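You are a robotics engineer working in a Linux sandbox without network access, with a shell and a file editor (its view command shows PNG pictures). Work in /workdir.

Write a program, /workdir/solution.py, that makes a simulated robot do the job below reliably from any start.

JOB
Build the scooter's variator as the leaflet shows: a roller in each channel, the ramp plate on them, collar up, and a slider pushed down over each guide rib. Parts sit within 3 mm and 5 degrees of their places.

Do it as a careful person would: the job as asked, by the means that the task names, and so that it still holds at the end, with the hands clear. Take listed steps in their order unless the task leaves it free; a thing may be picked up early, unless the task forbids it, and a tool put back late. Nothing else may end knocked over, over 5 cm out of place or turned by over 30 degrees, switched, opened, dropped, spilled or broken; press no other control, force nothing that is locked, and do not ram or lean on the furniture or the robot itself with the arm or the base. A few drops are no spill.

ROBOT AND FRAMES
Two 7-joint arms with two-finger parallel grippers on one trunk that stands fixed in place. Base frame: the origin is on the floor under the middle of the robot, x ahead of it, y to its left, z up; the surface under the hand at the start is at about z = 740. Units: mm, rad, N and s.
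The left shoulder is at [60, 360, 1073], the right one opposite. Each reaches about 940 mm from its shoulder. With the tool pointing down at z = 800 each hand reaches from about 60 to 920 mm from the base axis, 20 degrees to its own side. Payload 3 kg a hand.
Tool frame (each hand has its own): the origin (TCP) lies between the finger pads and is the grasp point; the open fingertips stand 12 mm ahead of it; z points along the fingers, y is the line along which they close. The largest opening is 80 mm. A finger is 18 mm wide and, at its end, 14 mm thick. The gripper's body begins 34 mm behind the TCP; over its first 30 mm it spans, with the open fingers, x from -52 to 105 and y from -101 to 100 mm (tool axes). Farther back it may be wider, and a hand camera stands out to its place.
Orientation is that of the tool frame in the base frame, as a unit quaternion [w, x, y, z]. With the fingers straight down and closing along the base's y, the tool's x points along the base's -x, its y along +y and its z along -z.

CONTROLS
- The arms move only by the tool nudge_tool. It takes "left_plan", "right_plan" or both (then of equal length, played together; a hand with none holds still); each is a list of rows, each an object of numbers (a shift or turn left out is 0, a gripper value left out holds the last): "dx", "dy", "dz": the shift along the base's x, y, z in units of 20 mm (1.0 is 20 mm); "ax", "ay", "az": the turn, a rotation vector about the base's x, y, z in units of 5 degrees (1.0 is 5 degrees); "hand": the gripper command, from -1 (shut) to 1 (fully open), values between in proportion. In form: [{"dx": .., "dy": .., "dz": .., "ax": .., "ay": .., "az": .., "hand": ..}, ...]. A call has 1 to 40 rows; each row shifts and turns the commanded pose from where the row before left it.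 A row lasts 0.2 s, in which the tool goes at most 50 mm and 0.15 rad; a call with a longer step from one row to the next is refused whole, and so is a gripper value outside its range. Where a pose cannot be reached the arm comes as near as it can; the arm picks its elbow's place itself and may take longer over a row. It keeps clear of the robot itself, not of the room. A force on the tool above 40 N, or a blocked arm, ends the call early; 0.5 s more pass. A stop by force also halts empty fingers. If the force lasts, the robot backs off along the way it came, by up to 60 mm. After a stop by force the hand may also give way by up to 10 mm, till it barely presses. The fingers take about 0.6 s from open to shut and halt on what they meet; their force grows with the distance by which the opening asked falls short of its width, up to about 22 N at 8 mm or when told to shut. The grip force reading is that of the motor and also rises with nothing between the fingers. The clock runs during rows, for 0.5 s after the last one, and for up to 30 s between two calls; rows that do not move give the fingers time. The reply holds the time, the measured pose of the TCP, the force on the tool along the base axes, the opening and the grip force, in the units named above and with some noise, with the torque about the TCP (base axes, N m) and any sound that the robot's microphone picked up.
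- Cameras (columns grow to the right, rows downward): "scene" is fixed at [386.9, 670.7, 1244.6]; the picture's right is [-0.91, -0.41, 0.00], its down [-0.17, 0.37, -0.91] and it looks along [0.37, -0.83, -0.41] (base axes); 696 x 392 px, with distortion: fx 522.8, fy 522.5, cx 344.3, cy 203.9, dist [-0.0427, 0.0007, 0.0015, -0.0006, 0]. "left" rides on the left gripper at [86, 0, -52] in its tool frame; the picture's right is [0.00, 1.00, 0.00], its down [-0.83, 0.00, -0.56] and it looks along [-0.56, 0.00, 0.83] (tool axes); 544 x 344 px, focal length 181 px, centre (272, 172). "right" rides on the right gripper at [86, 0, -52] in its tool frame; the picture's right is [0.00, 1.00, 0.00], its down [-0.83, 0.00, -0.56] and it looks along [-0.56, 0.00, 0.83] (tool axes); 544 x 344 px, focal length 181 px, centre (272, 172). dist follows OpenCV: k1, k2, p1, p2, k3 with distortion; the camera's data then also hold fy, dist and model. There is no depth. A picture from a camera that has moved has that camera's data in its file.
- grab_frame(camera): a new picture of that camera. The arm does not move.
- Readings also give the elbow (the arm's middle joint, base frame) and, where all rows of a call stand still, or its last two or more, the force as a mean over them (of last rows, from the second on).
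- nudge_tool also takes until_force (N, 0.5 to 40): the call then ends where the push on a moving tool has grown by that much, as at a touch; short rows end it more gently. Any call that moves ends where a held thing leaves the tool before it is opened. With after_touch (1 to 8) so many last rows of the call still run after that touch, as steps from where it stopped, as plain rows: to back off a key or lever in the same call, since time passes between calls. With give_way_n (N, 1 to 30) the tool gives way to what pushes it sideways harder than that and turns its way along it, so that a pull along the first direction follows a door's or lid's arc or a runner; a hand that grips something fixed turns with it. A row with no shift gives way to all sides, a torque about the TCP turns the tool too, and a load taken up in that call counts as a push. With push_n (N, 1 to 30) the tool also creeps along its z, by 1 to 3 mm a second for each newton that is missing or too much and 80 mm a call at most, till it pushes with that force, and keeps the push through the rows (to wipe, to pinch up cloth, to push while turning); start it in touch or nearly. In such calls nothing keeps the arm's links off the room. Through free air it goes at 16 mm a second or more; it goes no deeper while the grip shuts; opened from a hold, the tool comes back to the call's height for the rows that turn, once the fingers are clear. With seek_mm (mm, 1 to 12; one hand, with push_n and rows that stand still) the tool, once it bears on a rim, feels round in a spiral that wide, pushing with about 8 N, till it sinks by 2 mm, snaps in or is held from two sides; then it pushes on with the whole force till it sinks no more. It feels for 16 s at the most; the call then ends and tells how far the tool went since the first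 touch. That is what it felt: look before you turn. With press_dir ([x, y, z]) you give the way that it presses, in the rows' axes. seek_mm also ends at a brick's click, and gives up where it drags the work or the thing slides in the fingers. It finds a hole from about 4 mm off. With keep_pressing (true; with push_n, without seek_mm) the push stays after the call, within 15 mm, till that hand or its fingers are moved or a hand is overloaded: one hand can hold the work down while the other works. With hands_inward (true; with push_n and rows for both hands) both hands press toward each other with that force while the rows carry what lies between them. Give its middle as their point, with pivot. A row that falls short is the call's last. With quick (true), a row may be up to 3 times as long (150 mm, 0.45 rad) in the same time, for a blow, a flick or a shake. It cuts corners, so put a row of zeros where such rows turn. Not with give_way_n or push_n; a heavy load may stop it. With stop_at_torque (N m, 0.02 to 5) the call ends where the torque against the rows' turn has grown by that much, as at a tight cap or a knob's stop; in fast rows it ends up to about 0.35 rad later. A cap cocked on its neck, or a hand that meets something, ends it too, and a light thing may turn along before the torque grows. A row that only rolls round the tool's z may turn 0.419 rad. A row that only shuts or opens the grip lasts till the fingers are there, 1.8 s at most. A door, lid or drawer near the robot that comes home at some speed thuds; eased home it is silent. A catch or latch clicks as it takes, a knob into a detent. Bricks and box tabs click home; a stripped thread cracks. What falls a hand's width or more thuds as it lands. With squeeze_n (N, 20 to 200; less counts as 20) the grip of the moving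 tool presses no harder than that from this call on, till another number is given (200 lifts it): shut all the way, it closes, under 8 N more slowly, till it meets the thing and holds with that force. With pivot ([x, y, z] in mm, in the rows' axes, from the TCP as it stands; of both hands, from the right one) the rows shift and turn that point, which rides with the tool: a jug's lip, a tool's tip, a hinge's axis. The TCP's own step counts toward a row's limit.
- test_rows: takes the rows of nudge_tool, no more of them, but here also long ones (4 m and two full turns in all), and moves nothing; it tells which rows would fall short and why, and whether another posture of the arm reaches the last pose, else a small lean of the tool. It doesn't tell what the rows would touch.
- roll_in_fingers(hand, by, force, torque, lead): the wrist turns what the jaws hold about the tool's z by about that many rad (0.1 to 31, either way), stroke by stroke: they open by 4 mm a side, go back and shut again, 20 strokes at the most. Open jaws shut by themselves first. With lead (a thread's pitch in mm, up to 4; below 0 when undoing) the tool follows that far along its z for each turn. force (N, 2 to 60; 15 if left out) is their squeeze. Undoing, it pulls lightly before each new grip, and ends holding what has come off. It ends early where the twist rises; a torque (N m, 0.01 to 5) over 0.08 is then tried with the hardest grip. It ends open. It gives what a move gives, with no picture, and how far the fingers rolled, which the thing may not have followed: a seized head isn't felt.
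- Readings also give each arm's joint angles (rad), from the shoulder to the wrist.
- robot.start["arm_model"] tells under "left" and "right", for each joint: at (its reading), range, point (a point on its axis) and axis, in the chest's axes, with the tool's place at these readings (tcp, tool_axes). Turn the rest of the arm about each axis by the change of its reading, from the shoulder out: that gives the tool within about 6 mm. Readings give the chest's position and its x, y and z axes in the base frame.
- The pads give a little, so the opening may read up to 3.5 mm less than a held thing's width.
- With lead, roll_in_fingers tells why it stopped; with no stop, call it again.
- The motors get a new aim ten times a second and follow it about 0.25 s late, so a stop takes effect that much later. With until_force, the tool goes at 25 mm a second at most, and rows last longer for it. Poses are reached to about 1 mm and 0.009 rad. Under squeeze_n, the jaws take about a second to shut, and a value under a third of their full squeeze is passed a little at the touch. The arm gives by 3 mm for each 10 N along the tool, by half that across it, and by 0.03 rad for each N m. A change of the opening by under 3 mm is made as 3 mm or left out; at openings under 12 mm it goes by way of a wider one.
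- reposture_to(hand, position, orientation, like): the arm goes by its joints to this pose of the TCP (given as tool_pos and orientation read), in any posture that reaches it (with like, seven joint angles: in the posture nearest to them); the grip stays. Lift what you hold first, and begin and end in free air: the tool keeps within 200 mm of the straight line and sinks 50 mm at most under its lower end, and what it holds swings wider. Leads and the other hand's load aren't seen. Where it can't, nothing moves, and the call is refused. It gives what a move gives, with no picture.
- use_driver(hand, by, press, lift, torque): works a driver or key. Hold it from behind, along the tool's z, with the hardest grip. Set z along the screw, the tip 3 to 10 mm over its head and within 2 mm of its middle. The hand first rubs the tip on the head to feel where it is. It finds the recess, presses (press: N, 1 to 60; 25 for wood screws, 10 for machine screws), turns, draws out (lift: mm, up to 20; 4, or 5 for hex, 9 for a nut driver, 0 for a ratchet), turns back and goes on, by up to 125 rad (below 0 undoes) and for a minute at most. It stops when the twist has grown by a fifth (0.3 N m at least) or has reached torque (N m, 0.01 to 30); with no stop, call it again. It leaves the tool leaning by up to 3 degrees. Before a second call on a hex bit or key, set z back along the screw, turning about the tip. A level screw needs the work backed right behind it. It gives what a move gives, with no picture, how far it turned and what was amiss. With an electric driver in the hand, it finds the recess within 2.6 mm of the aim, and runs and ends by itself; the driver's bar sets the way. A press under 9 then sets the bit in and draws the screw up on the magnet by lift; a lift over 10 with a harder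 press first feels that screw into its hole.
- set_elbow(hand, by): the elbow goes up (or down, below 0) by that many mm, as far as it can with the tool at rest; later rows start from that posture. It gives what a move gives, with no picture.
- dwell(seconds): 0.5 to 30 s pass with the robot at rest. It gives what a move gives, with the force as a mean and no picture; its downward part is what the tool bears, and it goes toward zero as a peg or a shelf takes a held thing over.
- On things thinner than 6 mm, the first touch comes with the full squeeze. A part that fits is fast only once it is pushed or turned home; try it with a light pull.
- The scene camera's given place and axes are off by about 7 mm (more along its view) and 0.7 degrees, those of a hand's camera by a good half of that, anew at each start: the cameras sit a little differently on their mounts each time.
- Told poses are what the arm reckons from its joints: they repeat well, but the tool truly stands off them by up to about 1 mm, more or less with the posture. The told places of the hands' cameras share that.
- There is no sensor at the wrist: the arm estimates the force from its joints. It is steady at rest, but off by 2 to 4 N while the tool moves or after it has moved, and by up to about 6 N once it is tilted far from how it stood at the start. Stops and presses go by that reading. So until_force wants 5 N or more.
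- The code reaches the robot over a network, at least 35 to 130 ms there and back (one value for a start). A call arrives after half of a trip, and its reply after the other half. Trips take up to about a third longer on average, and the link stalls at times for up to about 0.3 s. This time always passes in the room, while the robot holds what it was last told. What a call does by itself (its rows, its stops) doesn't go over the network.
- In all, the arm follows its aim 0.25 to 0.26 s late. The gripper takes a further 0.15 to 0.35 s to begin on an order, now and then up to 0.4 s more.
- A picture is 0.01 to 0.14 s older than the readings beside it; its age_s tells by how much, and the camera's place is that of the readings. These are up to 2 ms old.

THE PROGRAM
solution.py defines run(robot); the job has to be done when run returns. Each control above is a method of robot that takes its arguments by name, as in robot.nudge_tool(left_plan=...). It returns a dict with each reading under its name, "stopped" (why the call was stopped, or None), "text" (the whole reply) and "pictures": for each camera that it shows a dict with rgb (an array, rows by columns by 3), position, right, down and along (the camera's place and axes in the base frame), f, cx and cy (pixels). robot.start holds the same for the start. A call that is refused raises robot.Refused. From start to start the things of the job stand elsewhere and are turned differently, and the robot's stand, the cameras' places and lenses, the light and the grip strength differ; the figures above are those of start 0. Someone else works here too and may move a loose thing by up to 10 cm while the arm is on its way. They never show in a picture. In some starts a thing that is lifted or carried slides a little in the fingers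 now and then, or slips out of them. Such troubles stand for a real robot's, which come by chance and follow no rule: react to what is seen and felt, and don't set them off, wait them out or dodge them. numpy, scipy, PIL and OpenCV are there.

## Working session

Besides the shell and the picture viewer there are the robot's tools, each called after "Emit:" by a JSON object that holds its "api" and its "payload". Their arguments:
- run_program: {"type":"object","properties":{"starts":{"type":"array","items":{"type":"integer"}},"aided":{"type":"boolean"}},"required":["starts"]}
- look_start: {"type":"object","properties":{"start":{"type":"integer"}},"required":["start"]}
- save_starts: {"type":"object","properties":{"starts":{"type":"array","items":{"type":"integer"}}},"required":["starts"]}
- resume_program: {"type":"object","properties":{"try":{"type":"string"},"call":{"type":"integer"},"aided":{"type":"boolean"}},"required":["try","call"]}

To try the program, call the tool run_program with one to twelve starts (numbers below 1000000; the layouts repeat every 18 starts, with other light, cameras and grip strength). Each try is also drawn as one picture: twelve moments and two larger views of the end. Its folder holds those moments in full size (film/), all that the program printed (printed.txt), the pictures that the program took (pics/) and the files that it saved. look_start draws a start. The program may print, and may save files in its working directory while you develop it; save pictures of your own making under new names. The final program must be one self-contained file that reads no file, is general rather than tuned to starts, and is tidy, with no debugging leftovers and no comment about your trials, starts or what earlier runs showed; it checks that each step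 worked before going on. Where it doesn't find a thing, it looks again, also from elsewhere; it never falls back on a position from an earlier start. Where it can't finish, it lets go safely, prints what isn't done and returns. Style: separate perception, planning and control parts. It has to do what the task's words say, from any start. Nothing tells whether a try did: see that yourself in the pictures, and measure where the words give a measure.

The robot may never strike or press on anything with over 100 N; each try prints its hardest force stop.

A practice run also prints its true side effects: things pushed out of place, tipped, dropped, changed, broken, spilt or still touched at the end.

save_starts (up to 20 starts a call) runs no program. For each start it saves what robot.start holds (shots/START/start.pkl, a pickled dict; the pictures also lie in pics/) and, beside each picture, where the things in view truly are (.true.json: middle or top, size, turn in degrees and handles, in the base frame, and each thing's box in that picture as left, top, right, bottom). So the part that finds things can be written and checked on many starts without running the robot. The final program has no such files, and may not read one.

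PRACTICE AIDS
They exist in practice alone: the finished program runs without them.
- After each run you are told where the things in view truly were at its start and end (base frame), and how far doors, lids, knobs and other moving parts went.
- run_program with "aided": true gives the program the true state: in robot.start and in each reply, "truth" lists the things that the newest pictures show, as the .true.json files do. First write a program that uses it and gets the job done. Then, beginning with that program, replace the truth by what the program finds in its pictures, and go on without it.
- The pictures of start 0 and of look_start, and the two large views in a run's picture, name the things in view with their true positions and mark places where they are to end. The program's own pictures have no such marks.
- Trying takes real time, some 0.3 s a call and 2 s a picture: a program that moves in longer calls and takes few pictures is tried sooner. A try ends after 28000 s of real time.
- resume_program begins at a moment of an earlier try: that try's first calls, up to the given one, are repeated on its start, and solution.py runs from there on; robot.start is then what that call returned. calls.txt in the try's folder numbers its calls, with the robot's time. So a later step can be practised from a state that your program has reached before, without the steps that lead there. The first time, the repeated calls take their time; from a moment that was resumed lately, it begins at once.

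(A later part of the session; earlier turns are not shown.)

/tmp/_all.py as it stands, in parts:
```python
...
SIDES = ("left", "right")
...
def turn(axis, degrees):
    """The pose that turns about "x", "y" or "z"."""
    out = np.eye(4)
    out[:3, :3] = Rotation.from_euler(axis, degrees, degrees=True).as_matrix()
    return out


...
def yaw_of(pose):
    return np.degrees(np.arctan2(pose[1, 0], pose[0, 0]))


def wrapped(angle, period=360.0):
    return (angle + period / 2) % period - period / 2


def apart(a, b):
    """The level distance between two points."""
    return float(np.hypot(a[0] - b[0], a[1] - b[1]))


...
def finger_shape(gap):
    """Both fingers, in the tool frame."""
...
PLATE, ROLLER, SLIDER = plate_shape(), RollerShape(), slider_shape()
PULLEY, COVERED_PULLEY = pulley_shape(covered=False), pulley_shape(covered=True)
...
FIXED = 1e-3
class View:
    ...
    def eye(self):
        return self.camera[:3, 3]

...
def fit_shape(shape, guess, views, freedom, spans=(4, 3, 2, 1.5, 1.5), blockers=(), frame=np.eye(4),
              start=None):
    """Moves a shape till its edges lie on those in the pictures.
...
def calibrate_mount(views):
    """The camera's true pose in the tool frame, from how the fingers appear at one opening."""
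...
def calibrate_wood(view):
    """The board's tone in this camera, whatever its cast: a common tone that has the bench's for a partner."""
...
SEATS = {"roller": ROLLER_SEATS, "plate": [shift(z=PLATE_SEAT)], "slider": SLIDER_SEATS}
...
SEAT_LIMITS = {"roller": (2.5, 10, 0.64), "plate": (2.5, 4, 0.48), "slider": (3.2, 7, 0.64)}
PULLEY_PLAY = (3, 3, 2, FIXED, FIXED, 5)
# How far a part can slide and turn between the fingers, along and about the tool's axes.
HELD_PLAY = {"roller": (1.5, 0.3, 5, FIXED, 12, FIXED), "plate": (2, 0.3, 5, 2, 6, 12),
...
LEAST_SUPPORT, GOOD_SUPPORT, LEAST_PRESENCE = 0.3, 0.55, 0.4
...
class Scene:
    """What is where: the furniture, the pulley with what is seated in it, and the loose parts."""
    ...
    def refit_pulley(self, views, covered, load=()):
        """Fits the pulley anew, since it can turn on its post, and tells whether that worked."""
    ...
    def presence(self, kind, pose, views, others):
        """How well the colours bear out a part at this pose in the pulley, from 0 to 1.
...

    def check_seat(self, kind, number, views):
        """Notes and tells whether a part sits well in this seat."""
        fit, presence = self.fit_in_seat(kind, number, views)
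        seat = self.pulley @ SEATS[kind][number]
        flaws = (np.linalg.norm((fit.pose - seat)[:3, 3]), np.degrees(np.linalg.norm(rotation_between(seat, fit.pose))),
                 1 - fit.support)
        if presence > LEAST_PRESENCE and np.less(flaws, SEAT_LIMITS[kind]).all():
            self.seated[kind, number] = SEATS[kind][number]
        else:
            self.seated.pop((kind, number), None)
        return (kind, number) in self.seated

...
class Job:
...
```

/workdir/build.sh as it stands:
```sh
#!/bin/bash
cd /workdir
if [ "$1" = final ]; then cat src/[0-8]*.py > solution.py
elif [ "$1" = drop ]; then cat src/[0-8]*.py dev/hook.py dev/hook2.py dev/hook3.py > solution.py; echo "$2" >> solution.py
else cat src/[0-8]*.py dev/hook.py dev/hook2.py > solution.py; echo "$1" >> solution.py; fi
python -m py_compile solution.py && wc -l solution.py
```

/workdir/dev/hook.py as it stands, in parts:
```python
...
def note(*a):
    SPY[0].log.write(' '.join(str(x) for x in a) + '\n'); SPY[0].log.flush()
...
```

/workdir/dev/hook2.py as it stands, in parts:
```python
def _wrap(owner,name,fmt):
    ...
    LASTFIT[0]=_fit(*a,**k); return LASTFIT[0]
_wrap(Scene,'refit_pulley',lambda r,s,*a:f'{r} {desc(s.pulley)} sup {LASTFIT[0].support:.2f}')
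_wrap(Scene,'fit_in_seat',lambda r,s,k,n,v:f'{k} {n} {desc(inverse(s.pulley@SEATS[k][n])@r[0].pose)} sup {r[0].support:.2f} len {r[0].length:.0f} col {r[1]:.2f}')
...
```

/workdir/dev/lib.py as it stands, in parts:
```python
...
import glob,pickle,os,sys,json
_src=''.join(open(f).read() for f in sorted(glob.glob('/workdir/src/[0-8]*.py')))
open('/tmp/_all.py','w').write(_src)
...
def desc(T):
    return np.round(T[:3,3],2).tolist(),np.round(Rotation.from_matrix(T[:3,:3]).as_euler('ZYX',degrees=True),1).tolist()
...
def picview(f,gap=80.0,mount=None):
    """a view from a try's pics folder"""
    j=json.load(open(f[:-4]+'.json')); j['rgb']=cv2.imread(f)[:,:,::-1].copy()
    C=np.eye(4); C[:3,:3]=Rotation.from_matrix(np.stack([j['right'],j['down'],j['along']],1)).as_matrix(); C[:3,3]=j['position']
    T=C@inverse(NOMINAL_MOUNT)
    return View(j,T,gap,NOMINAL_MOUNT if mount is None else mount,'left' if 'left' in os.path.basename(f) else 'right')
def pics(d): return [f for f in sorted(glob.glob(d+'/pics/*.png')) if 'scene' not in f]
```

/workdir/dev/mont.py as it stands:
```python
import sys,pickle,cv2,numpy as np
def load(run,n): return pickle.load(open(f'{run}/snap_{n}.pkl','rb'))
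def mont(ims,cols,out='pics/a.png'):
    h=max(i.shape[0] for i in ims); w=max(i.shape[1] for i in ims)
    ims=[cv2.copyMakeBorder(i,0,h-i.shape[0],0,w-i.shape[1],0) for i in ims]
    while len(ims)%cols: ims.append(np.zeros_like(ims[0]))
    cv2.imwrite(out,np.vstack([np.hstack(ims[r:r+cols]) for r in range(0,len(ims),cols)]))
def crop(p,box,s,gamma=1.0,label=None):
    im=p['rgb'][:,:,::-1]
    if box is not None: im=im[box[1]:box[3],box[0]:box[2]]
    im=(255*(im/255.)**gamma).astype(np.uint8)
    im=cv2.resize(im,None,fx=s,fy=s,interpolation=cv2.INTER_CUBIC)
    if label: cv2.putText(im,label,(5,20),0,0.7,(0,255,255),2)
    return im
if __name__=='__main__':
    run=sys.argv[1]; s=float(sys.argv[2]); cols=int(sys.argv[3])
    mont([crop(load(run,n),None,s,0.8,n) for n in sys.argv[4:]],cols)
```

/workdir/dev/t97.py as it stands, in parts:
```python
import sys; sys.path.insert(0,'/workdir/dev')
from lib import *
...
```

```bash
cd /workdir && python - <<'E'
import glob
def sub(a,b):
    hits=[f for f in glob.glob('src/[0-8]*.py') if a in open(f).read()]
    assert len(hits)==1,(hits,a)
    s=open(hits[0]).read(); assert s.count(a)==1; open(hits[0],'w').write(s.replace(a,b))
sub('''    def check_seat(self, kind, number, views):
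''','''    def plate_twist(self, views):
        """How far the plate in the pulley lies turned against the ribs."""
        def yaw(shape, pose, other):
            fits = [fit_shape(shape, pose, views, (FIXED,) * 5 + (10,), (2, 1.5, 1.5), [other],
                              start=pose @ turn("z", angle)) for angle in range(-6, 7, 2)]
            return yaw_of(max(fits, key=lambda fit: fit.support).pose)

        pulley, plate = (PULLEY, self.pulley), (PLATE, self.pulley @ SEATS["plate"][0])
        return abs(wrapped(yaw(*plate, pulley) - yaw(*pulley, plate)))

    def check_seat(self, kind, number, views):
''')
sub('''        if presence > LEAST_PRESENCE and np.less(flaws, SEAT_LIMITS[kind]).all():
''','''        if (presence > LEAST_PRESENCE and np.less(flaws, SEAT_LIMITS[kind]).all()
                and (kind != "plate" or self.plate_twist(views) < MOST_TWIST)):
''')
sub('''PULLEY_PLAY = (3, 3, 2, FIXED, FIXED, 5)
''','''MOST_TWIST = 3.2        # with the plate turned farther against the ribs, a slider's foot misses the notch
PULLEY_PLAY = (3, 3, 2, FIXED, FIXED, 5)
''')
E
cat > dev/t98.py <<'E'
import sys; sys.path.insert(0,'/workdir/dev')
from lib import *
for d in sys.argv[1:]:
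    V=[picview(f) for f in pics(d) if not os.path.basename(f).startswith('000')]
    first=V[:8]; M={};W={}
    for s in SIDES:
        own=[v for v in first if v.side==s]; M[s]=calibrate_mount(own)[0]; W[s]=calibrate_wood(own[0])
    for v in V: v.mount=M[v.side]; v.wood=W[v.side]
    sc=Scene(first); P=sc.pulley.copy()
    tops=[i for i,v in enumerate(V[8:],8) if abs(v.eye[2]-P[2,3]-160)<12 and abs(v.eye[0]-P[0,3])<12 and abs(abs(v.eye[1]-P[1,3])-28)<12]
    res=[]
    for a,b in zip(tops,tops[1:]):
        if b==a+1:
            vs=[V[a],V[b]]
            if sc.presence('plate',sc.pulley@SEATS['plate'][0],vs,[(PULLEY,sc.pulley)])>LEAST_PRESENCE:
                sc.refit_pulley(vs,True); t=sc.plate_twist(vs)
                u=V[a-1]; u.gap=34; u.fingers=finger_shape(34); t1=-1
                if apart(u.tool[:3,3],P[:3,3])<8:
                    sc.refit_pulley([u],True); t1=sc.plate_twist([u])
                res.append('%.1f/%.1f'%(t,t1)); break
    print(os.path.basename(d).replace('start',''),*res,end=' | ',flush=True)
E
(timeout 570 python -u dev/t98.py runs/049_start* runs/050_start* runs/048_start1* runs/039* > /tmp/a.txt 2>&1 &  timeout 570 python -u dev/t98.py runs/040_start* runs/041_start* runs/035* > /tmp/b.txt 2>&1; wait); cat /tmp/a.txt /tmp/b.txt
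```

```text
049_300 0.0/0.6 | 049_301 1.1/0.2 | 049_302 0.1/0.2 | 049_303 0.2/0.9 | 049_304 0.3/0.2 | 049_305 0.3/0.1 | 049_306 0.6/1.1 | 049_307 0.1/0.5 | 049_308 | 049_309 0.1/0.1 | 049_310 3.3/4.3 | 049_311 0.1/0.1 | 050_305 0.4/0.5 | 050_308 | 050_310 0.2/0.5 | 048_1019 0.1/0.3 | 048_1032 0.2/0.3 | 048_1038 0.2/0.3 | 048_1056 0.8/0.9 | 048_1062 0.1/1.0 | 048_1067 0.1/0.1 | 048_1077 0.2/0.1 | 048_1086 0.0/0.3 | 048_1096 0.6/0.5 | 048_1104 0.1/0.1 | 048_1109 0.1/0.4 | 039_125 0.2/0.1 | 039_126 0.2/0.1 | 039_127 0.0/0.3 | 039_128 0.1/0.1 | 039_129 0.2/0.5 | 039_130 0.3/0.0 | 039_131 0.8/0.0 | 039_132 0.0/0.4 | 039_135 0.1/0.4 | 039_136 0.4/0.2 | 039_137 0.0/0.1 | 039_142 0.9/0.5 | 040_200 0.6/0.2 | 040_201 0.4/0.5 | 040_202 0.3/0.2 | 040_203 0.3/0.4 | 040_204 0.2/0.5 | 040_205 0.2/0.2 | 040_206 0.2/0.3 | 040_207 0.1/0.1 | 040_208 0.0/0.3 | 040_209 0.5/0.4 | 040_210 0.3/0.3 | 040_211 1.0/0.5 | 041_212 0.1/0.1 | 041_213 0.0/0.2 | 041_214 | 041_215 0.5/0.6 | 041_216 0.2/0.7 | 041_217 0.3/0.5 | 041_218 0.2/0.4 | 041_219 0.5/0.5 | 041_220 0.0/0.2 | 041_221 0.6/0.1 | 041_222 0.2/0.0 | 041_223 0.2/0.1 | 035_112 0.2/0.9 | 035_113 0.4/0.4 | 035_114 0.8/1.3 | 035_115 0.0/0.4 | 035_116 0.4/0.1 | 035_117 0.0/0.3 | 035_118 1.1/0.7 | 035_119 1.4/0.7 | 035_120 0.3/0.2 | 035_121 0.3/0.6 | 035_122 0.1/0.5 | 035_124 0.3/0.2 | 
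```

```bash
cd /workdir && sed -i 's/^MOST_TWIST = 3.2 /MOST_TWIST = 2.8 /' src/40_scene.py && cat > /tmp/extra.py <<'E'
MOST_IN_A_ROW=5
_fp=find_pulley
def find_pulley(o,b):
    p=_fp(o,b); note('!! first pulley',desc(p)); return p@turn('z',60)
_sp=Job.seat_plate; ONCE=[1]
def _seat_plate(s,arm,leg):
    if ONCE: ONCE.pop(); leg.target=leg.target@turn('z',4.5)
    return _sp(s,arm,leg)
Job.seat_plate=_seat_plate
_wrap(Scene,'plate_twist',lambda r,s,v:f'{r:.1f} x{len(v)}')
_wrap(None,'matched_to_ribs',lambda r,p,*a:f'{yaw_of(p):.0f} -> {yaw_of(r):.0f}')
E
./build.sh "$(cat /tmp/extra.py)"
```

```text
2242 solution.py
```

Emit:
{"api": "run_program", "payload": {"starts": [308,310,305,303], "aided": true}}

```text
start 308: the program crashed; ended at 600 s after 299 calls; force stops 0; side effects: none; picture: runs/051_start308/film.png
truly, at the start (base frame, mm): roller weight middle [799.0, 155.0, 768.0], turned -90.0 degrees; roller weight middle [799.0, 100.0, 768.0], turned -90.0 degrees; roller weight middle [799.0, 45.0, 768.0], turned -90.0 degrees; roller weight middle [719.0, 155.0, 768.0], turned -90.0 degrees; roller weight middle [719.0, 100.0, 768.0], turned -90.0 degrees; roller weight middle [719.0, 45.0, 768.0], turned -90.0 degrees; ramp plate middle [804.0, -215.0, 771.0], turned -50.0 degrees; guide slider middle [799.0, -318.0, 762.0], turned -16.0 degrees; guide slider middle [760.0, 112.0, 762.0], turned -16.0 degrees; guide slider middle [659.0, -213.0, 762.0], turned -144.0 degrees; variator pulley middle [769.0, -50.0, 799.0], turned -90.0 degrees; variator board middle [744.0, -50.0, 780.0], turned -90.0 degrees
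truly, at the end (base frame, mm): ramp plate middle [769.0, -51.0, 814.0], turned 32.0 degrees; guide slider middle [799.0, -318.0, 762.0], turned -16.0 degrees; guide slider middle [783.0, 189.0, 760.0], turned -111.0 degrees; guide slider middle [659.0, -213.0, 762.0], turned -144.0 degrees; variator pulley middle [769.0, -51.0, 799.0], turned -92.0 degrees; variator board middle [744.0, -50.0, 780.0], turned -90.0 degrees; variator leaflet middle [1057.0, -50.0, 873.0], turned -79.0 degrees
Setback: the plate does not sit in its place.
Traceback (most recent call last):
  File "solution.py", line 2228, in run
    _run(SPY[0])
    ~~~~^^^^^^^^
  File "solution.py", line 2131, in run
    job.work()
    ~~~~~~~~^^
  File "solution.py", line 2120, in work
    return self.assemble()
           ~~~~~~~~~~~~~^^
  File "solution.py", line 2182, in g
    try: r=f(*a,**k)
           ~^^^^^^^^
  File "solution.py", line 2096, in assemble
    self.take_stock()
    ~~~~~~~~~~~~~~~^^
  File "solution.py", line 2182, in g
    try: r=f(*a,**k)
           ~^^^^^^^^
  File "solution.py", line 1933, in take_stock
    self.examine()
    ~~~~~~~~~~~~^^
  File "solution.py", line 1921, in examine
    if not (views and scene.refine(part, views)) or scene.proves_seated(part, views):
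                                                    ~~~~~~~~~~~~~~~~~~~^^^^^^^^^^^^^
  File "solution.py", line 1106, in proves_seated
    return (part.kind == "plate" and self.in_pulley(part) and self.refit_pulley(views, covered=True)
                                                              ~~~~~~~~~~~~~~~~~^^^^^^^^^^^^^^^^^^^^^
  File "solution.py", line 2186, in g
    m=fmt(r,*a,**k)
TypeError: <lambda>() got an unexpected keyword argument 'covered'

start 310: the program crashed; ended at 730 s after 390 calls; force stops 0; side effects: none; picture: runs/051_start310/film.png
truly, at the start (base frame, mm): roller weight middle [799.0, 255.0, 768.0], turned -90.0 degrees; roller weight middle [799.0, 200.0, 768.0], turned -90.0 degrees; roller weight middle [799.0, 145.0, 768.0], turned -90.0 degrees; roller weight middle [719.0, 255.0, 768.0], turned -90.0 degrees; roller weight middle [719.0, 200.0, 768.0], turned -90.0 degrees; roller weight middle [719.0, 145.0, 768.0], turned -90.0 degrees; ramp plate middle [804.0, -115.0, 771.0], turned -50.0 degrees; guide slider middle [600.0, 133.0, 762.0], turned 133.0 degrees; guide slider middle [682.0, -176.0, 762.0], turned 41.0 degrees; guide slider middle [771.0, -21.0, 762.0], turned 22.0 degrees; variator pulley middle [769.0, 50.0, 799.0], turned -90.0 degrees; variator board middle [744.0, 50.0, 780.0], turned -90.0 degrees
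truly, at the end (base frame, mm): ramp plate middle [770.0, 50.0, 814.0], turned -77.0 degrees; guide slider middle [600.0, 133.0, 762.0], turned 133.0 degrees; guide slider middle [683.0, -176.0, 762.0], turned 41.0 degrees; guide slider middle [771.0, -21.0, 762.0], turned 22.0 degrees; variator pulley middle [769.0, 50.0, 799.0], turned -82.0 degrees; variator board middle [744.0, 49.0, 780.0], turned -90.0 degrees; variator leaflet middle [1072.0, 46.0, 873.0], turned -97.0 degrees
Setback: the roller does not sit in its place.
Setback: the plate does not sit in its place.
Traceback (most recent call last):
  File "solution.py", line 2228, in run
    _run(SPY[0])
    ~~~~^^^^^^^^
  File "solution.py", line 2131, in run
    job.work()
    ~~~~~~~~^^
  File "solution.py", line 2120, in work
    return self.assemble()
           ~~~~~~~~~~~~~^^
  File "solution.py", line 2182, in g
    try: r=f(*a,**k)
           ~^^^^^^^^
  File "solution.py", line 2096, in assemble
    self.take_stock()
    ~~~~~~~~~~~~~~~^^
  File "solution.py", line 2182, in g
    try: r=f(*a,**k)
           ~^^^^^^^^
  File "solution.py", line 1933, in take_stock
    self.examine()
    ~~~~~~~~~~~~^^
  File "solution.py", line 1921, in examine
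    if not (views and scene.refine(part, views)) or scene.proves_seated(part, views):
                                                    ~~~~~~~~~~~~~~~~~~~^^^^^^^^^^^^^
  File "solution.py", line 1106, in proves_seated
    return (part.kind == "plate" and self.in_pulley(part) and self.refit_pulley(views, covered=True)
                                                              ~~~~~~~~~~~~~~~~~^^^^^^^^^^^^^^^^^^^^^
  File "solution.py", line 2186, in g
    m=fmt(r,*a,**k)
TypeError: <lambda>() got an unexpected keyword argument 'covered'

start 305: the program crashed; ended at 550 s after 285 calls; force stops 0; side effects: none; picture: runs/051_start305/film.png
truly, at the start (base frame, mm): roller weight middle [799.0, 155.0, 768.0], turned -90.0 degrees; roller weight middle [799.0, 100.0, 768.0], turned -90.0 degrees; roller weight middle [799.0, 45.0, 768.0], turned -90.0 degrees; roller weight middle [719.0, 155.0, 768.0], turned -90.0 degrees; roller weight middle [719.0, 100.0, 768.0], turned -90.0 degrees; roller weight middle [719.0, 45.0, 768.0], turned -90.0 degrees; ramp plate middle [804.0, -215.0, 771.0], turned -50.0 degrees; guide slider middle [601.0, -79.0, 762.0], turned 143.0 degrees; guide slider middle [639.0, -17.0, 762.0], turned 67.0 degrees; guide slider middle [586.0, 21.0, 748.0], turned 176.0 degrees; variator pulley middle [769.0, -50.0, 799.0], turned -90.0 degrees; variator board middle [744.0, -50.0, 780.0], turned -90.0 degrees
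truly, at the end (base frame, mm): ramp plate middle [769.0, -50.0, 814.0], turned -71.0 degrees; guide slider middle [601.0, -79.0, 762.0], turned 143.0 degrees; guide slider middle [639.0, -17.0, 762.0], turned 67.0 degrees; guide slider middle [586.0, 21.0, 748.0], turned 176.0 degrees; variator pulley middle [769.0, -50.0, 799.0], turned -76.0 degrees; variator board middle [744.0, -50.0, 780.0], turned -90.0 degrees; variator leaflet middle [1030.0, -119.0, 873.0], turned -88.0 degrees
Setback: the plate does not sit in its place.
Traceback (most recent call last):
  File "solution.py", line 2228, in run
    _run(SPY[0])
    ~~~~^^^^^^^^
  File "solution.py", line 2131, in run
    job.work()
    ~~~~~~~~^^
  File "solution.py", line 2120, in work
    return self.assemble()
           ~~~~~~~~~~~~~^^
  File "solution.py", line 2182, in g
    try: r=f(*a,**k)
           ~^^^^^^^^
  File "solution.py", line 2096, in assemble
    self.take_stock()
    ~~~~~~~~~~~~~~~^^
  File "solution.py", line 2182, in g
    try: r=f(*a,**k)
           ~^^^^^^^^
  File "solution.py", line 1933, in take_stock
    self.examine()
    ~~~~~~~~~~~~^^
  File "solution.py", line 1921, in examine
    if not (views and scene.refine(part, views)) or scene.proves_seated(part, views):
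                                                    ~~~~~~~~~~~~~~~~~~~^^^^^^^^^^^^^
  File "solution.py", line 1106, in proves_seated
    return (part.kind == "plate" and self.in_pulley(part) and self.refit_pulley(views, covered=True)
                                                              ~~~~~~~~~~~~~~~~~^^^^^^^^^^^^^^^^^^^^^
  File "solution.py", line 2186, in g
    m=fmt(r,*a,**k)
TypeError: <lambda>() got an unexpected keyword argument 'covered'

start 303: the program crashed; ended at 636 s after 324 calls; force stops 0; side effects: none; picture: runs/051_start303/film.png
truly, at the start (base frame, mm): roller weight middle [799.0, 55.0, 768.0], turned -90.0 degrees; roller weight middle [799.0, 0.0, 768.0], turned -90.0 degrees; roller weight middle [799.0, -55.0, 768.0], turned -90.0 degrees; roller weight middle [719.0, 55.0, 768.0], turned -90.0 degrees; roller weight middle [719.0, 0.0, 768.0], turned -90.0 degrees; roller weight middle [719.0, -55.0, 768.0], turned -90.0 degrees; ramp plate middle [804.0, -315.0, 771.0], turned -50.0 degrees; guide slider middle [686.0, -103.0, 762.0], turned -46.0 degrees; guide slider middle [662.0, -164.0, 762.0], turned 121.0 degrees; guide slider middle [632.0, -332.0, 762.0], turned -29.0 degrees; variator pulley middle [769.0, -150.0, 799.0], turned -90.0 degrees
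truly, at the end (base frame, mm): ramp plate middle [770.0, -150.0, 814.0], turned 163.0 degrees; guide slider middle [686.0, -103.0, 762.0], turned -46.0 degrees; guide slider middle [662.0, -164.0, 762.0], turned 121.0 degrees; guide slider middle [632.0, -332.0, 762.0], turned -29.0 degrees; variator pulley middle [769.0, -151.0, 799.0], turned -81.0 degrees; variator board middle [744.0, -150.0, 780.0], turned -90.0 degrees; variator leaflet middle [1019.0, -127.0, 873.0], turned -92.0 degrees
Setback: the plate does not sit in its place.
Traceback (most recent call last):
  File "solution.py", line 2228, in run
    _run(SPY[0])
    ~~~~^^^^^^^^
  File "solution.py", line 2131, in run
    job.work()
    ~~~~~~~~^^
  File "solution.py", line 2120, in work
    return self.assemble()
           ~~~~~~~~~~~~~^^
  File "solution.py", line 2182, in g
    try: r=f(*a,**k)
           ~^^^^^^^^
  File "solution.py", line 2096, in assemble
    self.take_stock()
    ~~~~~~~~~~~~~~~^^
  File "solution.py", line 2182, in g
    try: r=f(*a,**k)
           ~^^^^^^^^
  File "solution.py", line 1933, in take_stock
    self.examine()
    ~~~~~~~~~~~~^^
  File "solution.py", line 1921, in examine
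    if not (views and scene.refine(part, views)) or scene.proves_seated(part, views):
                                                    ~~~~~~~~~~~~~~~~~~~^^^^^^^^^^^^^
  File "solution.py", line 1106, in proves_seated
    return (part.kind == "plate" and self.in_pulley(part) and self.refit_pulley(views, covered=True)
                                                              ~~~~~~~~~~~~~~~~~^^^^^^^^^^^^^^^^^^^^^
  File "solution.py", line 2186, in g
    m=fmt(r,*a,**k)
TypeError: <lambda>() got an unexpected keyword argument 'covered'
```

```bash
cd /workdir && sed -i "s/_wrap(Scene,'refit_pulley',lambda r,s,\*a:/_wrap(Scene,'refit_pulley',lambda r,s,*a,**k:/" dev/hook2.py && grep -h "^matched_to_ribs\|^plate_twist\|^!!" runs/051_start*/trace.txt | cut -c1-100 | tr '\n' '|'; ./build.sh "$(cat /tmp/extra.py)"
```

```text
matched_to_ribs 60 -> 60 |!! first pulley ([769.0, -150.6, 754.7], [60.1, 0.0, 0.0])|matched_to_ribs 129 -> -171 |plate_twist 4.4 x2 |!! assemble the plate does not sit in its place|plate_twist 4.4 x2 |matched_to_ribs 60 -> 60 |!! first pulley ([769.0, -49.8, 754.8], [59.9, 0.0, 0.0])|matched_to_ribs 134 -> -166 |plate_twist 3.5 x2 |!! assemble the plate does not sit in its place|plate_twist 3.5 x2 |matched_to_ribs 60 -> 60 |!! first pulley ([768.2, -50.5, 754.5], [59.9, -0.0, 0.0])|matched_to_ribs 118 -> 178 |!! assemble the plate does not sit in its place|matched_to_ribs 60 -> 60 |!! first pulley ([768.3, 48.5, 754.1], [59.8, -0.0, 0.0])|matched_to_ribs 128 -> -172 |!! assemble the roller does not sit in its place|matched_to_ribs -172 -> -172 |matched_to_ribs -172 -> -172 |matched_to_ribs -172 -> -172 |plate_twist 4.2 x1 |plate_twist 4.0 x2 |!! assemble the plate does not sit in its place|plate_twist 4.0 x2 |2242 solution.py
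```

Emit:
{"api": "run_program", "payload": {"starts": [308,310,305,303], "aided": true}}

```text
start 308: the program ran to its end; ended at 1295 s after 609 calls; force stops 0; side effects: none; picture: runs/052_start308/film.png
truly, at the start (base frame, mm): roller weight middle [799.0, 155.0, 768.0], turned -90.0 degrees; roller weight middle [799.0, 100.0, 768.0], turned -90.0 degrees; roller weight middle [799.0, 45.0, 768.0], turned -90.0 degrees; roller weight middle [719.0, 155.0, 768.0], turned -90.0 degrees; roller weight middle [719.0, 100.0, 768.0], turned -90.0 degrees; roller weight middle [719.0, 45.0, 768.0], turned -90.0 degrees; ramp plate middle [804.0, -215.0, 771.0], turned -50.0 degrees; guide slider middle [799.0, -318.0, 762.0], turned -16.0 degrees; guide slider middle [760.0, 112.0, 762.0], turned -16.0 degrees; guide slider middle [659.0, -213.0, 762.0], turned -144.0 degrees; variator pulley middle [769.0, -50.0, 799.0], turned -90.0 degrees; variator board middle [744.0, -50.0, 780.0], turned -90.0 degrees
truly, at the end (base frame, mm): ramp plate middle [769.0, -50.0, 814.0], turned 149.0 degrees; guide slider middle [787.0, -83.0, 810.0], turned -61.0 degrees; guide slider middle [731.0, -50.0, 810.0], turned 179.0 degrees; guide slider middle [789.0, -17.0, 810.0], turned 60.0 degrees
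Setback: the plate does not sit in its place.
Setback: the slider slipped out of the fingers.
The variator is built.
calls 609 real 1295 cpu 221

start 310: the program ran to its end; ended at 1141 s after 594 calls; force stops 0; side effects: none; picture: runs/052_start310/film.png
truly, at the start (base frame, mm): roller weight middle [799.0, 255.0, 768.0], turned -90.0 degrees; roller weight middle [799.0, 200.0, 768.0], turned -90.0 degrees; roller weight middle [799.0, 145.0, 768.0], turned -90.0 degrees; roller weight middle [719.0, 255.0, 768.0], turned -90.0 degrees; roller weight middle [719.0, 200.0, 768.0], turned -90.0 degrees; roller weight middle [719.0, 145.0, 768.0], turned -90.0 degrees; ramp plate middle [804.0, -115.0, 771.0], turned -50.0 degrees; guide slider middle [600.0, 133.0, 762.0], turned 133.0 degrees; guide slider middle [682.0, -176.0, 762.0], turned 41.0 degrees; guide slider middle [771.0, -21.0, 762.0], turned 22.0 degrees; variator pulley middle [769.0, 50.0, 799.0], turned -90.0 degrees; variator board middle [744.0, 50.0, 780.0], turned -90.0 degrees
truly, at the end (base frame, mm): ramp plate middle [769.0, 49.0, 814.0], turned -87.0 degrees; guide slider middle [790.0, 17.0, 810.0], turned -57.0 degrees; guide slider middle [731.0, 47.0, 810.0], turned -177.0 degrees; guide slider middle [787.0, 83.0, 810.0], turned 63.0 degrees
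Setback: the left hand was held up (stopped in row 3 (left hand): the force on the tool changed by as much as was asked; the commanded pose now lies on the row's line, as far along as the tool got).
Setback: the plate does not sit in its place.
The variator is built.
calls 594 real 1193 cpu 195

start 305: the program ran to its end; ended at 1007 s after 503 calls; force stops 0; side effects: none; picture: runs/052_start305/film.png
truly, at the start (base frame, mm): roller weight middle [799.0, 155.0, 768.0], turned -90.0 degrees; roller weight middle [799.0, 100.0, 768.0], turned -90.0 degrees; roller weight middle [799.0, 45.0, 768.0], turned -90.0 degrees; roller weight middle [719.0, 155.0, 768.0], turned -90.0 degrees; roller weight middle [719.0, 100.0, 768.0], turned -90.0 degrees; roller weight middle [719.0, 45.0, 768.0], turned -90.0 degrees; ramp plate middle [804.0, -215.0, 771.0], turned -50.0 degrees; guide slider middle [601.0, -79.0, 762.0], turned 143.0 degrees; guide slider middle [639.0, -17.0, 762.0], turned 67.0 degrees; guide slider middle [586.0, 21.0, 748.0], turned 176.0 degrees; variator pulley middle [769.0, -50.0, 799.0], turned -90.0 degrees; variator board middle [744.0, -50.0, 780.0], turned -90.0 degrees
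truly, at the end (base frame, mm): ramp plate middle [769.0, -50.0, 814.0], turned -6.0 degrees; guide slider middle [766.0, -87.0, 810.0], turned -97.0 degrees; guide slider middle [738.0, -27.0, 810.0], turned 145.0 degrees; guide slider middle [804.0, -34.0, 810.0], turned 23.0 degrees
Setback: the plate does not sit in its place.
The variator is built.
calls 503 real 1096 cpu 165

start 303: the program ran to its end; ended at 969 s after 494 calls; force stops 0; side effects: none; picture: runs/052_start303/film.png
truly, at the start (base frame, mm): roller weight middle [799.0, 55.0, 768.0], turned -90.0 degrees; roller weight middle [799.0, 0.0, 768.0], turned -90.0 degrees; roller weight middle [799.0, -55.0, 768.0], turned -90.0 degrees; roller weight middle [719.0, 55.0, 768.0], turned -90.0 degrees; roller weight middle [719.0, 0.0, 768.0], turned -90.0 degrees; roller weight middle [719.0, -55.0, 768.0], turned -90.0 degrees; ramp plate middle [804.0, -315.0, 771.0], turned -50.0 degrees; guide slider middle [686.0, -103.0, 762.0], turned -46.0 degrees; guide slider middle [662.0, -164.0, 762.0], turned 121.0 degrees; guide slider middle [632.0, -332.0, 762.0], turned -29.0 degrees; variator pulley middle [769.0, -150.0, 799.0], turned -90.0 degrees
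truly, at the end (base frame, mm): ramp plate middle [769.0, -150.0, 814.0], turned 150.0 degrees; guide slider middle [730.0, -151.0, 810.0], turned -180.0 degrees; guide slider middle [788.0, -182.0, 810.0], turned -60.0 degrees; guide slider middle [788.0, -116.0, 810.0], turned 61.0 degrees
Setback: the plate does not sit in its place.
The variator is built.
calls 494 real 1055 cpu 170
```

```bash
cd /workdir && for s in 305 310; do grep "^plan_leg\|^refit_pulley\|^matched\|^!!\|^locate_held" runs/052_start$s/trace.txt | sed -E 's/plan_leg === (\w+) (\w+).*seat (\w+).*lean (\S+) .*/[\1 \2 s\3 \4]/; s/refit_pulley (\w+) \(\[.*\], \[([-0-9.]+),.*sup ([0-9.]+).*/\2(\3)/; s/\(stopped.*//' | cut -c1-70 | tr '\n' ' '; echo; echo; done; python - <<'E'
import re,glob
out=[]
for f in sorted(glob.glob('/workdir/runs/0[34][0-9]_start*/trace.txt'))+sorted(glob.glob('/workdir/runs/050_start3[01][05]/trace.txt')):
    if int(f.split('/')[-2][:3])<35: continue
    y=[float(m) for m in re.findall(r'refit_pulley True \(\[.*?\], \[([-0-9.]+),',open(f).read())]
    if y: out.append(round(max(abs((a+30)%60-30) for a in y)))
print(sorted(out))
E
```

```text
matched_to_ribs 60 -> 60  !! first pulley ([769.0, -50.0, 754.6], [59.8, 0.0, 0.0]) [roller left s4 10->-20] 108.3(0.51) [roller right s3 25->-0] 82.4(0.52) [roller right s5 5->-0] 82.4(0.44) [roller left s0 5->5] 82.5(0.60) [roller left s1 0->-5] 82.4(0.55) [roller right s2 0->-0] 82.3(0.50) 82.4(0.59) matched_to_ribs 82 -> 142  [plate right s0 0->-0] locate_held SLID plate [ 0.6 -0.  -0.1] [ 0.5 -1.6  0.1]  142.1(0.46) 146.7(0.61) !! assemble the plate does not sit in its place 146.7(0.56) 146.7(0.64) [plate right sNone 0->0] locate_held SLID plate [ 0.7  0.1 -0.7] [-0.2  0.1 -0.1]  142.2(0.65) 142.4(0.62) matched_to_ribs 142 ->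 142  [plate right s0 -0->0] locate_held SLID plate [-0.3 -0.1  0. ] [-0.1 -0.3  0. ]  142.2(0.59) 142.4(0.71) [slider right s1 0->-0] 142.4(0.66) [slider right s0 0->0] 144.3(0.67) 143.6(0.65) [slider left sNone -0->-0] [slider right sNone -45->45] [slider right s2 8->7] 143.7(0.64) 144.2(0.64) 144.2(0.66) 

matched_to_ribs 60 -> 60  !! first pulley ([768.3, 48.5, 754.1], [59.8, -0.0, 0.0]) [roller left s3 0->-5] 119.6(0.47) !! assemble the left hand was held up  123.3(0.58) 123.2(0.68) matched_to_ribs 123 -> -177  [roller left s2 0->5] -176.7(0.68) [roller left s3 0->0] -176.8(0.69) [roller left s4 0->5] -176.7(0.74) [roller left s1 0->-0] -176.8(0.62) [roller left s5 -0->-0] -176.8(0.72) [roller left s0 0->-0] -176.8(0.69) -176.7(0.69) matched_to_ribs -177 -> -177  [plate right s0 6->6] locate_held SLID plate [ 0.  0. -0.] [ 0.1 -0.2 -0.3]  -176.8(0.56) -172.2(0.58) !! assemble the plate does not sit in its place -172.2(0.57) -172.3(0.48) [plate left sNone 0->0] locate_held SLID plate [ 0.4 -0.1 -0.5] [0.3 0.2 0.1]  -176.7(0.64) -176.7(0.75) matched_to_ribs -177 -> -177  [plate left s0 -0->0] locate_held SLID plate [ 0.4 -0.  -0.4] [-0.   0.1 -0. ]  -176.6(0.61) -176.7(0.70) [slider right s0 0->0] -176.6(0.59) [slider right sNone 15->15] [slider left s2 -0->0] -176.7(0.72) [slider left sNone -38->53] [slider right sNone -37->53] [slider left sNone -0->-0] [slider left s1 8->7] -177.2(0.69) -177.1(0.73) 

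[0, 0, 0, 0, 1, 1, 1, 1, 1, 1, 1, 1, 1, 1, 1, 1, 1, 1, 1, 1, 1, 1, 1, 1, 1, 1, 1, 1, 1, 2, 2, 2, 2, 2, 2, 2, 2, 3, 3, 4, 5]
```

```bash
cd /workdir && ./build.sh final && awk 'length>120' solution.py | wc -l && diff dev/final_049.py solution.py; python - <<'E'
import ast,re,collections
s=open('/workdir/solution.py').read(); t=ast.parse(s)
words=collections.Counter(re.findall(r'\w+',s))
names=[n.name for n in ast.walk(t) if isinstance(n,(ast.FunctionDef,ast.ClassDef))]+[n.id for n in ast.walk(t) if isinstance(n,ast.Name) and isinstance(n.ctx,ast.Store)]
print('unused:',sorted({n for n in names if words[n]<2}))
E
cp solution.py dev/final_053.py
```

```text
2136 solution.py
0
699a700,701
> MOST_TWIST = 2.8        # with the plate turned farther against the ribs, a slider's foot misses the notch
> PULLEY_PLAY = (3, 3, 2, FIXED, FIXED, 5)
702a705,706
> # The lead in support that it takes to believe in such a slide; the plate's fit is sure enough to need none.
> SLIDE_LEAD = {"roller": 0.2, "plate": -0.05, "slider": 0.08}
759a764
>     """Each arm's views are searched apart, as the two arms may disagree by more than a rib is wide."""
762,763c767,770
<             guesses = [shift(*place, board[2, 3]) @ turn("z", yaw) for yaw in range(0, 120, 8)]
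<             fit = search_shape(PULLEY, guesses, overview.views, 8, (3, 3, 2, FIXED, FIXED, 5), finalists=5)[0]
---
>             guesses = [shift(*place, board[2, 3]) @ turn("z", yaw) for yaw in range(0, 120, 6)]
>             fits = [search_shape(PULLEY, guesses, [view for view in overview.views if view.side == side], 8,
>                                  PULLEY_PLAY, finalists=6)[0] for side in SIDES]
>             fit = max(fits, key=lambda fit: fit.merit)
765c772
<                 return fit.pose
---
>                 return matched_to_ribs(fit.pose, overview.views)
768a776,784
> def matched_to_ribs(pulley, views, blockers=()):
>     """Of the two poses, 60 degrees apart, that the pulley's channels allow, the one that its ribs bear out."""
>     poses, merits = np.array([np.eye(4), turn("z", 60)]), np.zeros(2)
>     for view in views:
>         seen = fit_shape(PULLEY, pulley, [view], PULLEY_PLAY, blockers=blockers).pose
>         merits += [fit_shape(PULLEY, pose, [view], PULLEY_PLAY, (1.5, 1.5), blockers).merit for pose in seen @ poses]
>     return pulley @ poses[merits.argmax()]
> 
> 
843c859,860
<     return inverse(view.tool) @ slid.pose if slid.support > max(firm.support + 0.2, GOOD_SUPPORT) else held
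---
>     has_slid = slid.support > max(firm.support + SLIDE_LEAD[kind], 1.5 * LEAST_SUPPORT)
>     return inverse(view.tool) @ slid.pose if has_slid else held
1063a1081,1090
>     def plate_twist(self, views):
>         """How far the plate in the pulley lies turned against the ribs."""
>         def yaw(shape, pose, other):
>             fits = [fit_shape(shape, pose, views, (FIXED,) * 5 + (10,), (2, 1.5, 1.5), [other],
>                               start=pose @ turn("z", angle)) for angle in range(-6, 7, 2)]
>             return yaw_of(max(fits, key=lambda fit: fit.support).pose)
> 
>         pulley, plate = (PULLEY, self.pulley), (PLATE, self.pulley @ SEATS["plate"][0])
>         return abs(wrapped(yaw(*plate, pulley) - yaw(*pulley, plate)))
> 
1070c1097,1098
<         if presence > LEAST_PRESENCE and np.less(flaws, SEAT_LIMITS[kind]).all():
---
>         if (presence > LEAST_PRESENCE and np.less(flaws, SEAT_LIMITS[kind]).all()
>                 and (kind != "plate" or self.plate_twist(views) < MOST_TWIST)):
1084c1112,1114
<         self.refit_pulley(views, self.presence("plate", lid, views, [(PULLEY, self.pulley)]) > LEAST_PRESENCE)
---
>         covered = self.presence("plate", lid, views, [(PULLEY, self.pulley)]) > LEAST_PRESENCE
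>         if self.refit_pulley(views, covered) and not covered and self.free_seats("plate"):
>             self.pulley = matched_to_ribs(self.pulley, views, self.things()[1:])
unused: ['rays', 'run']
```

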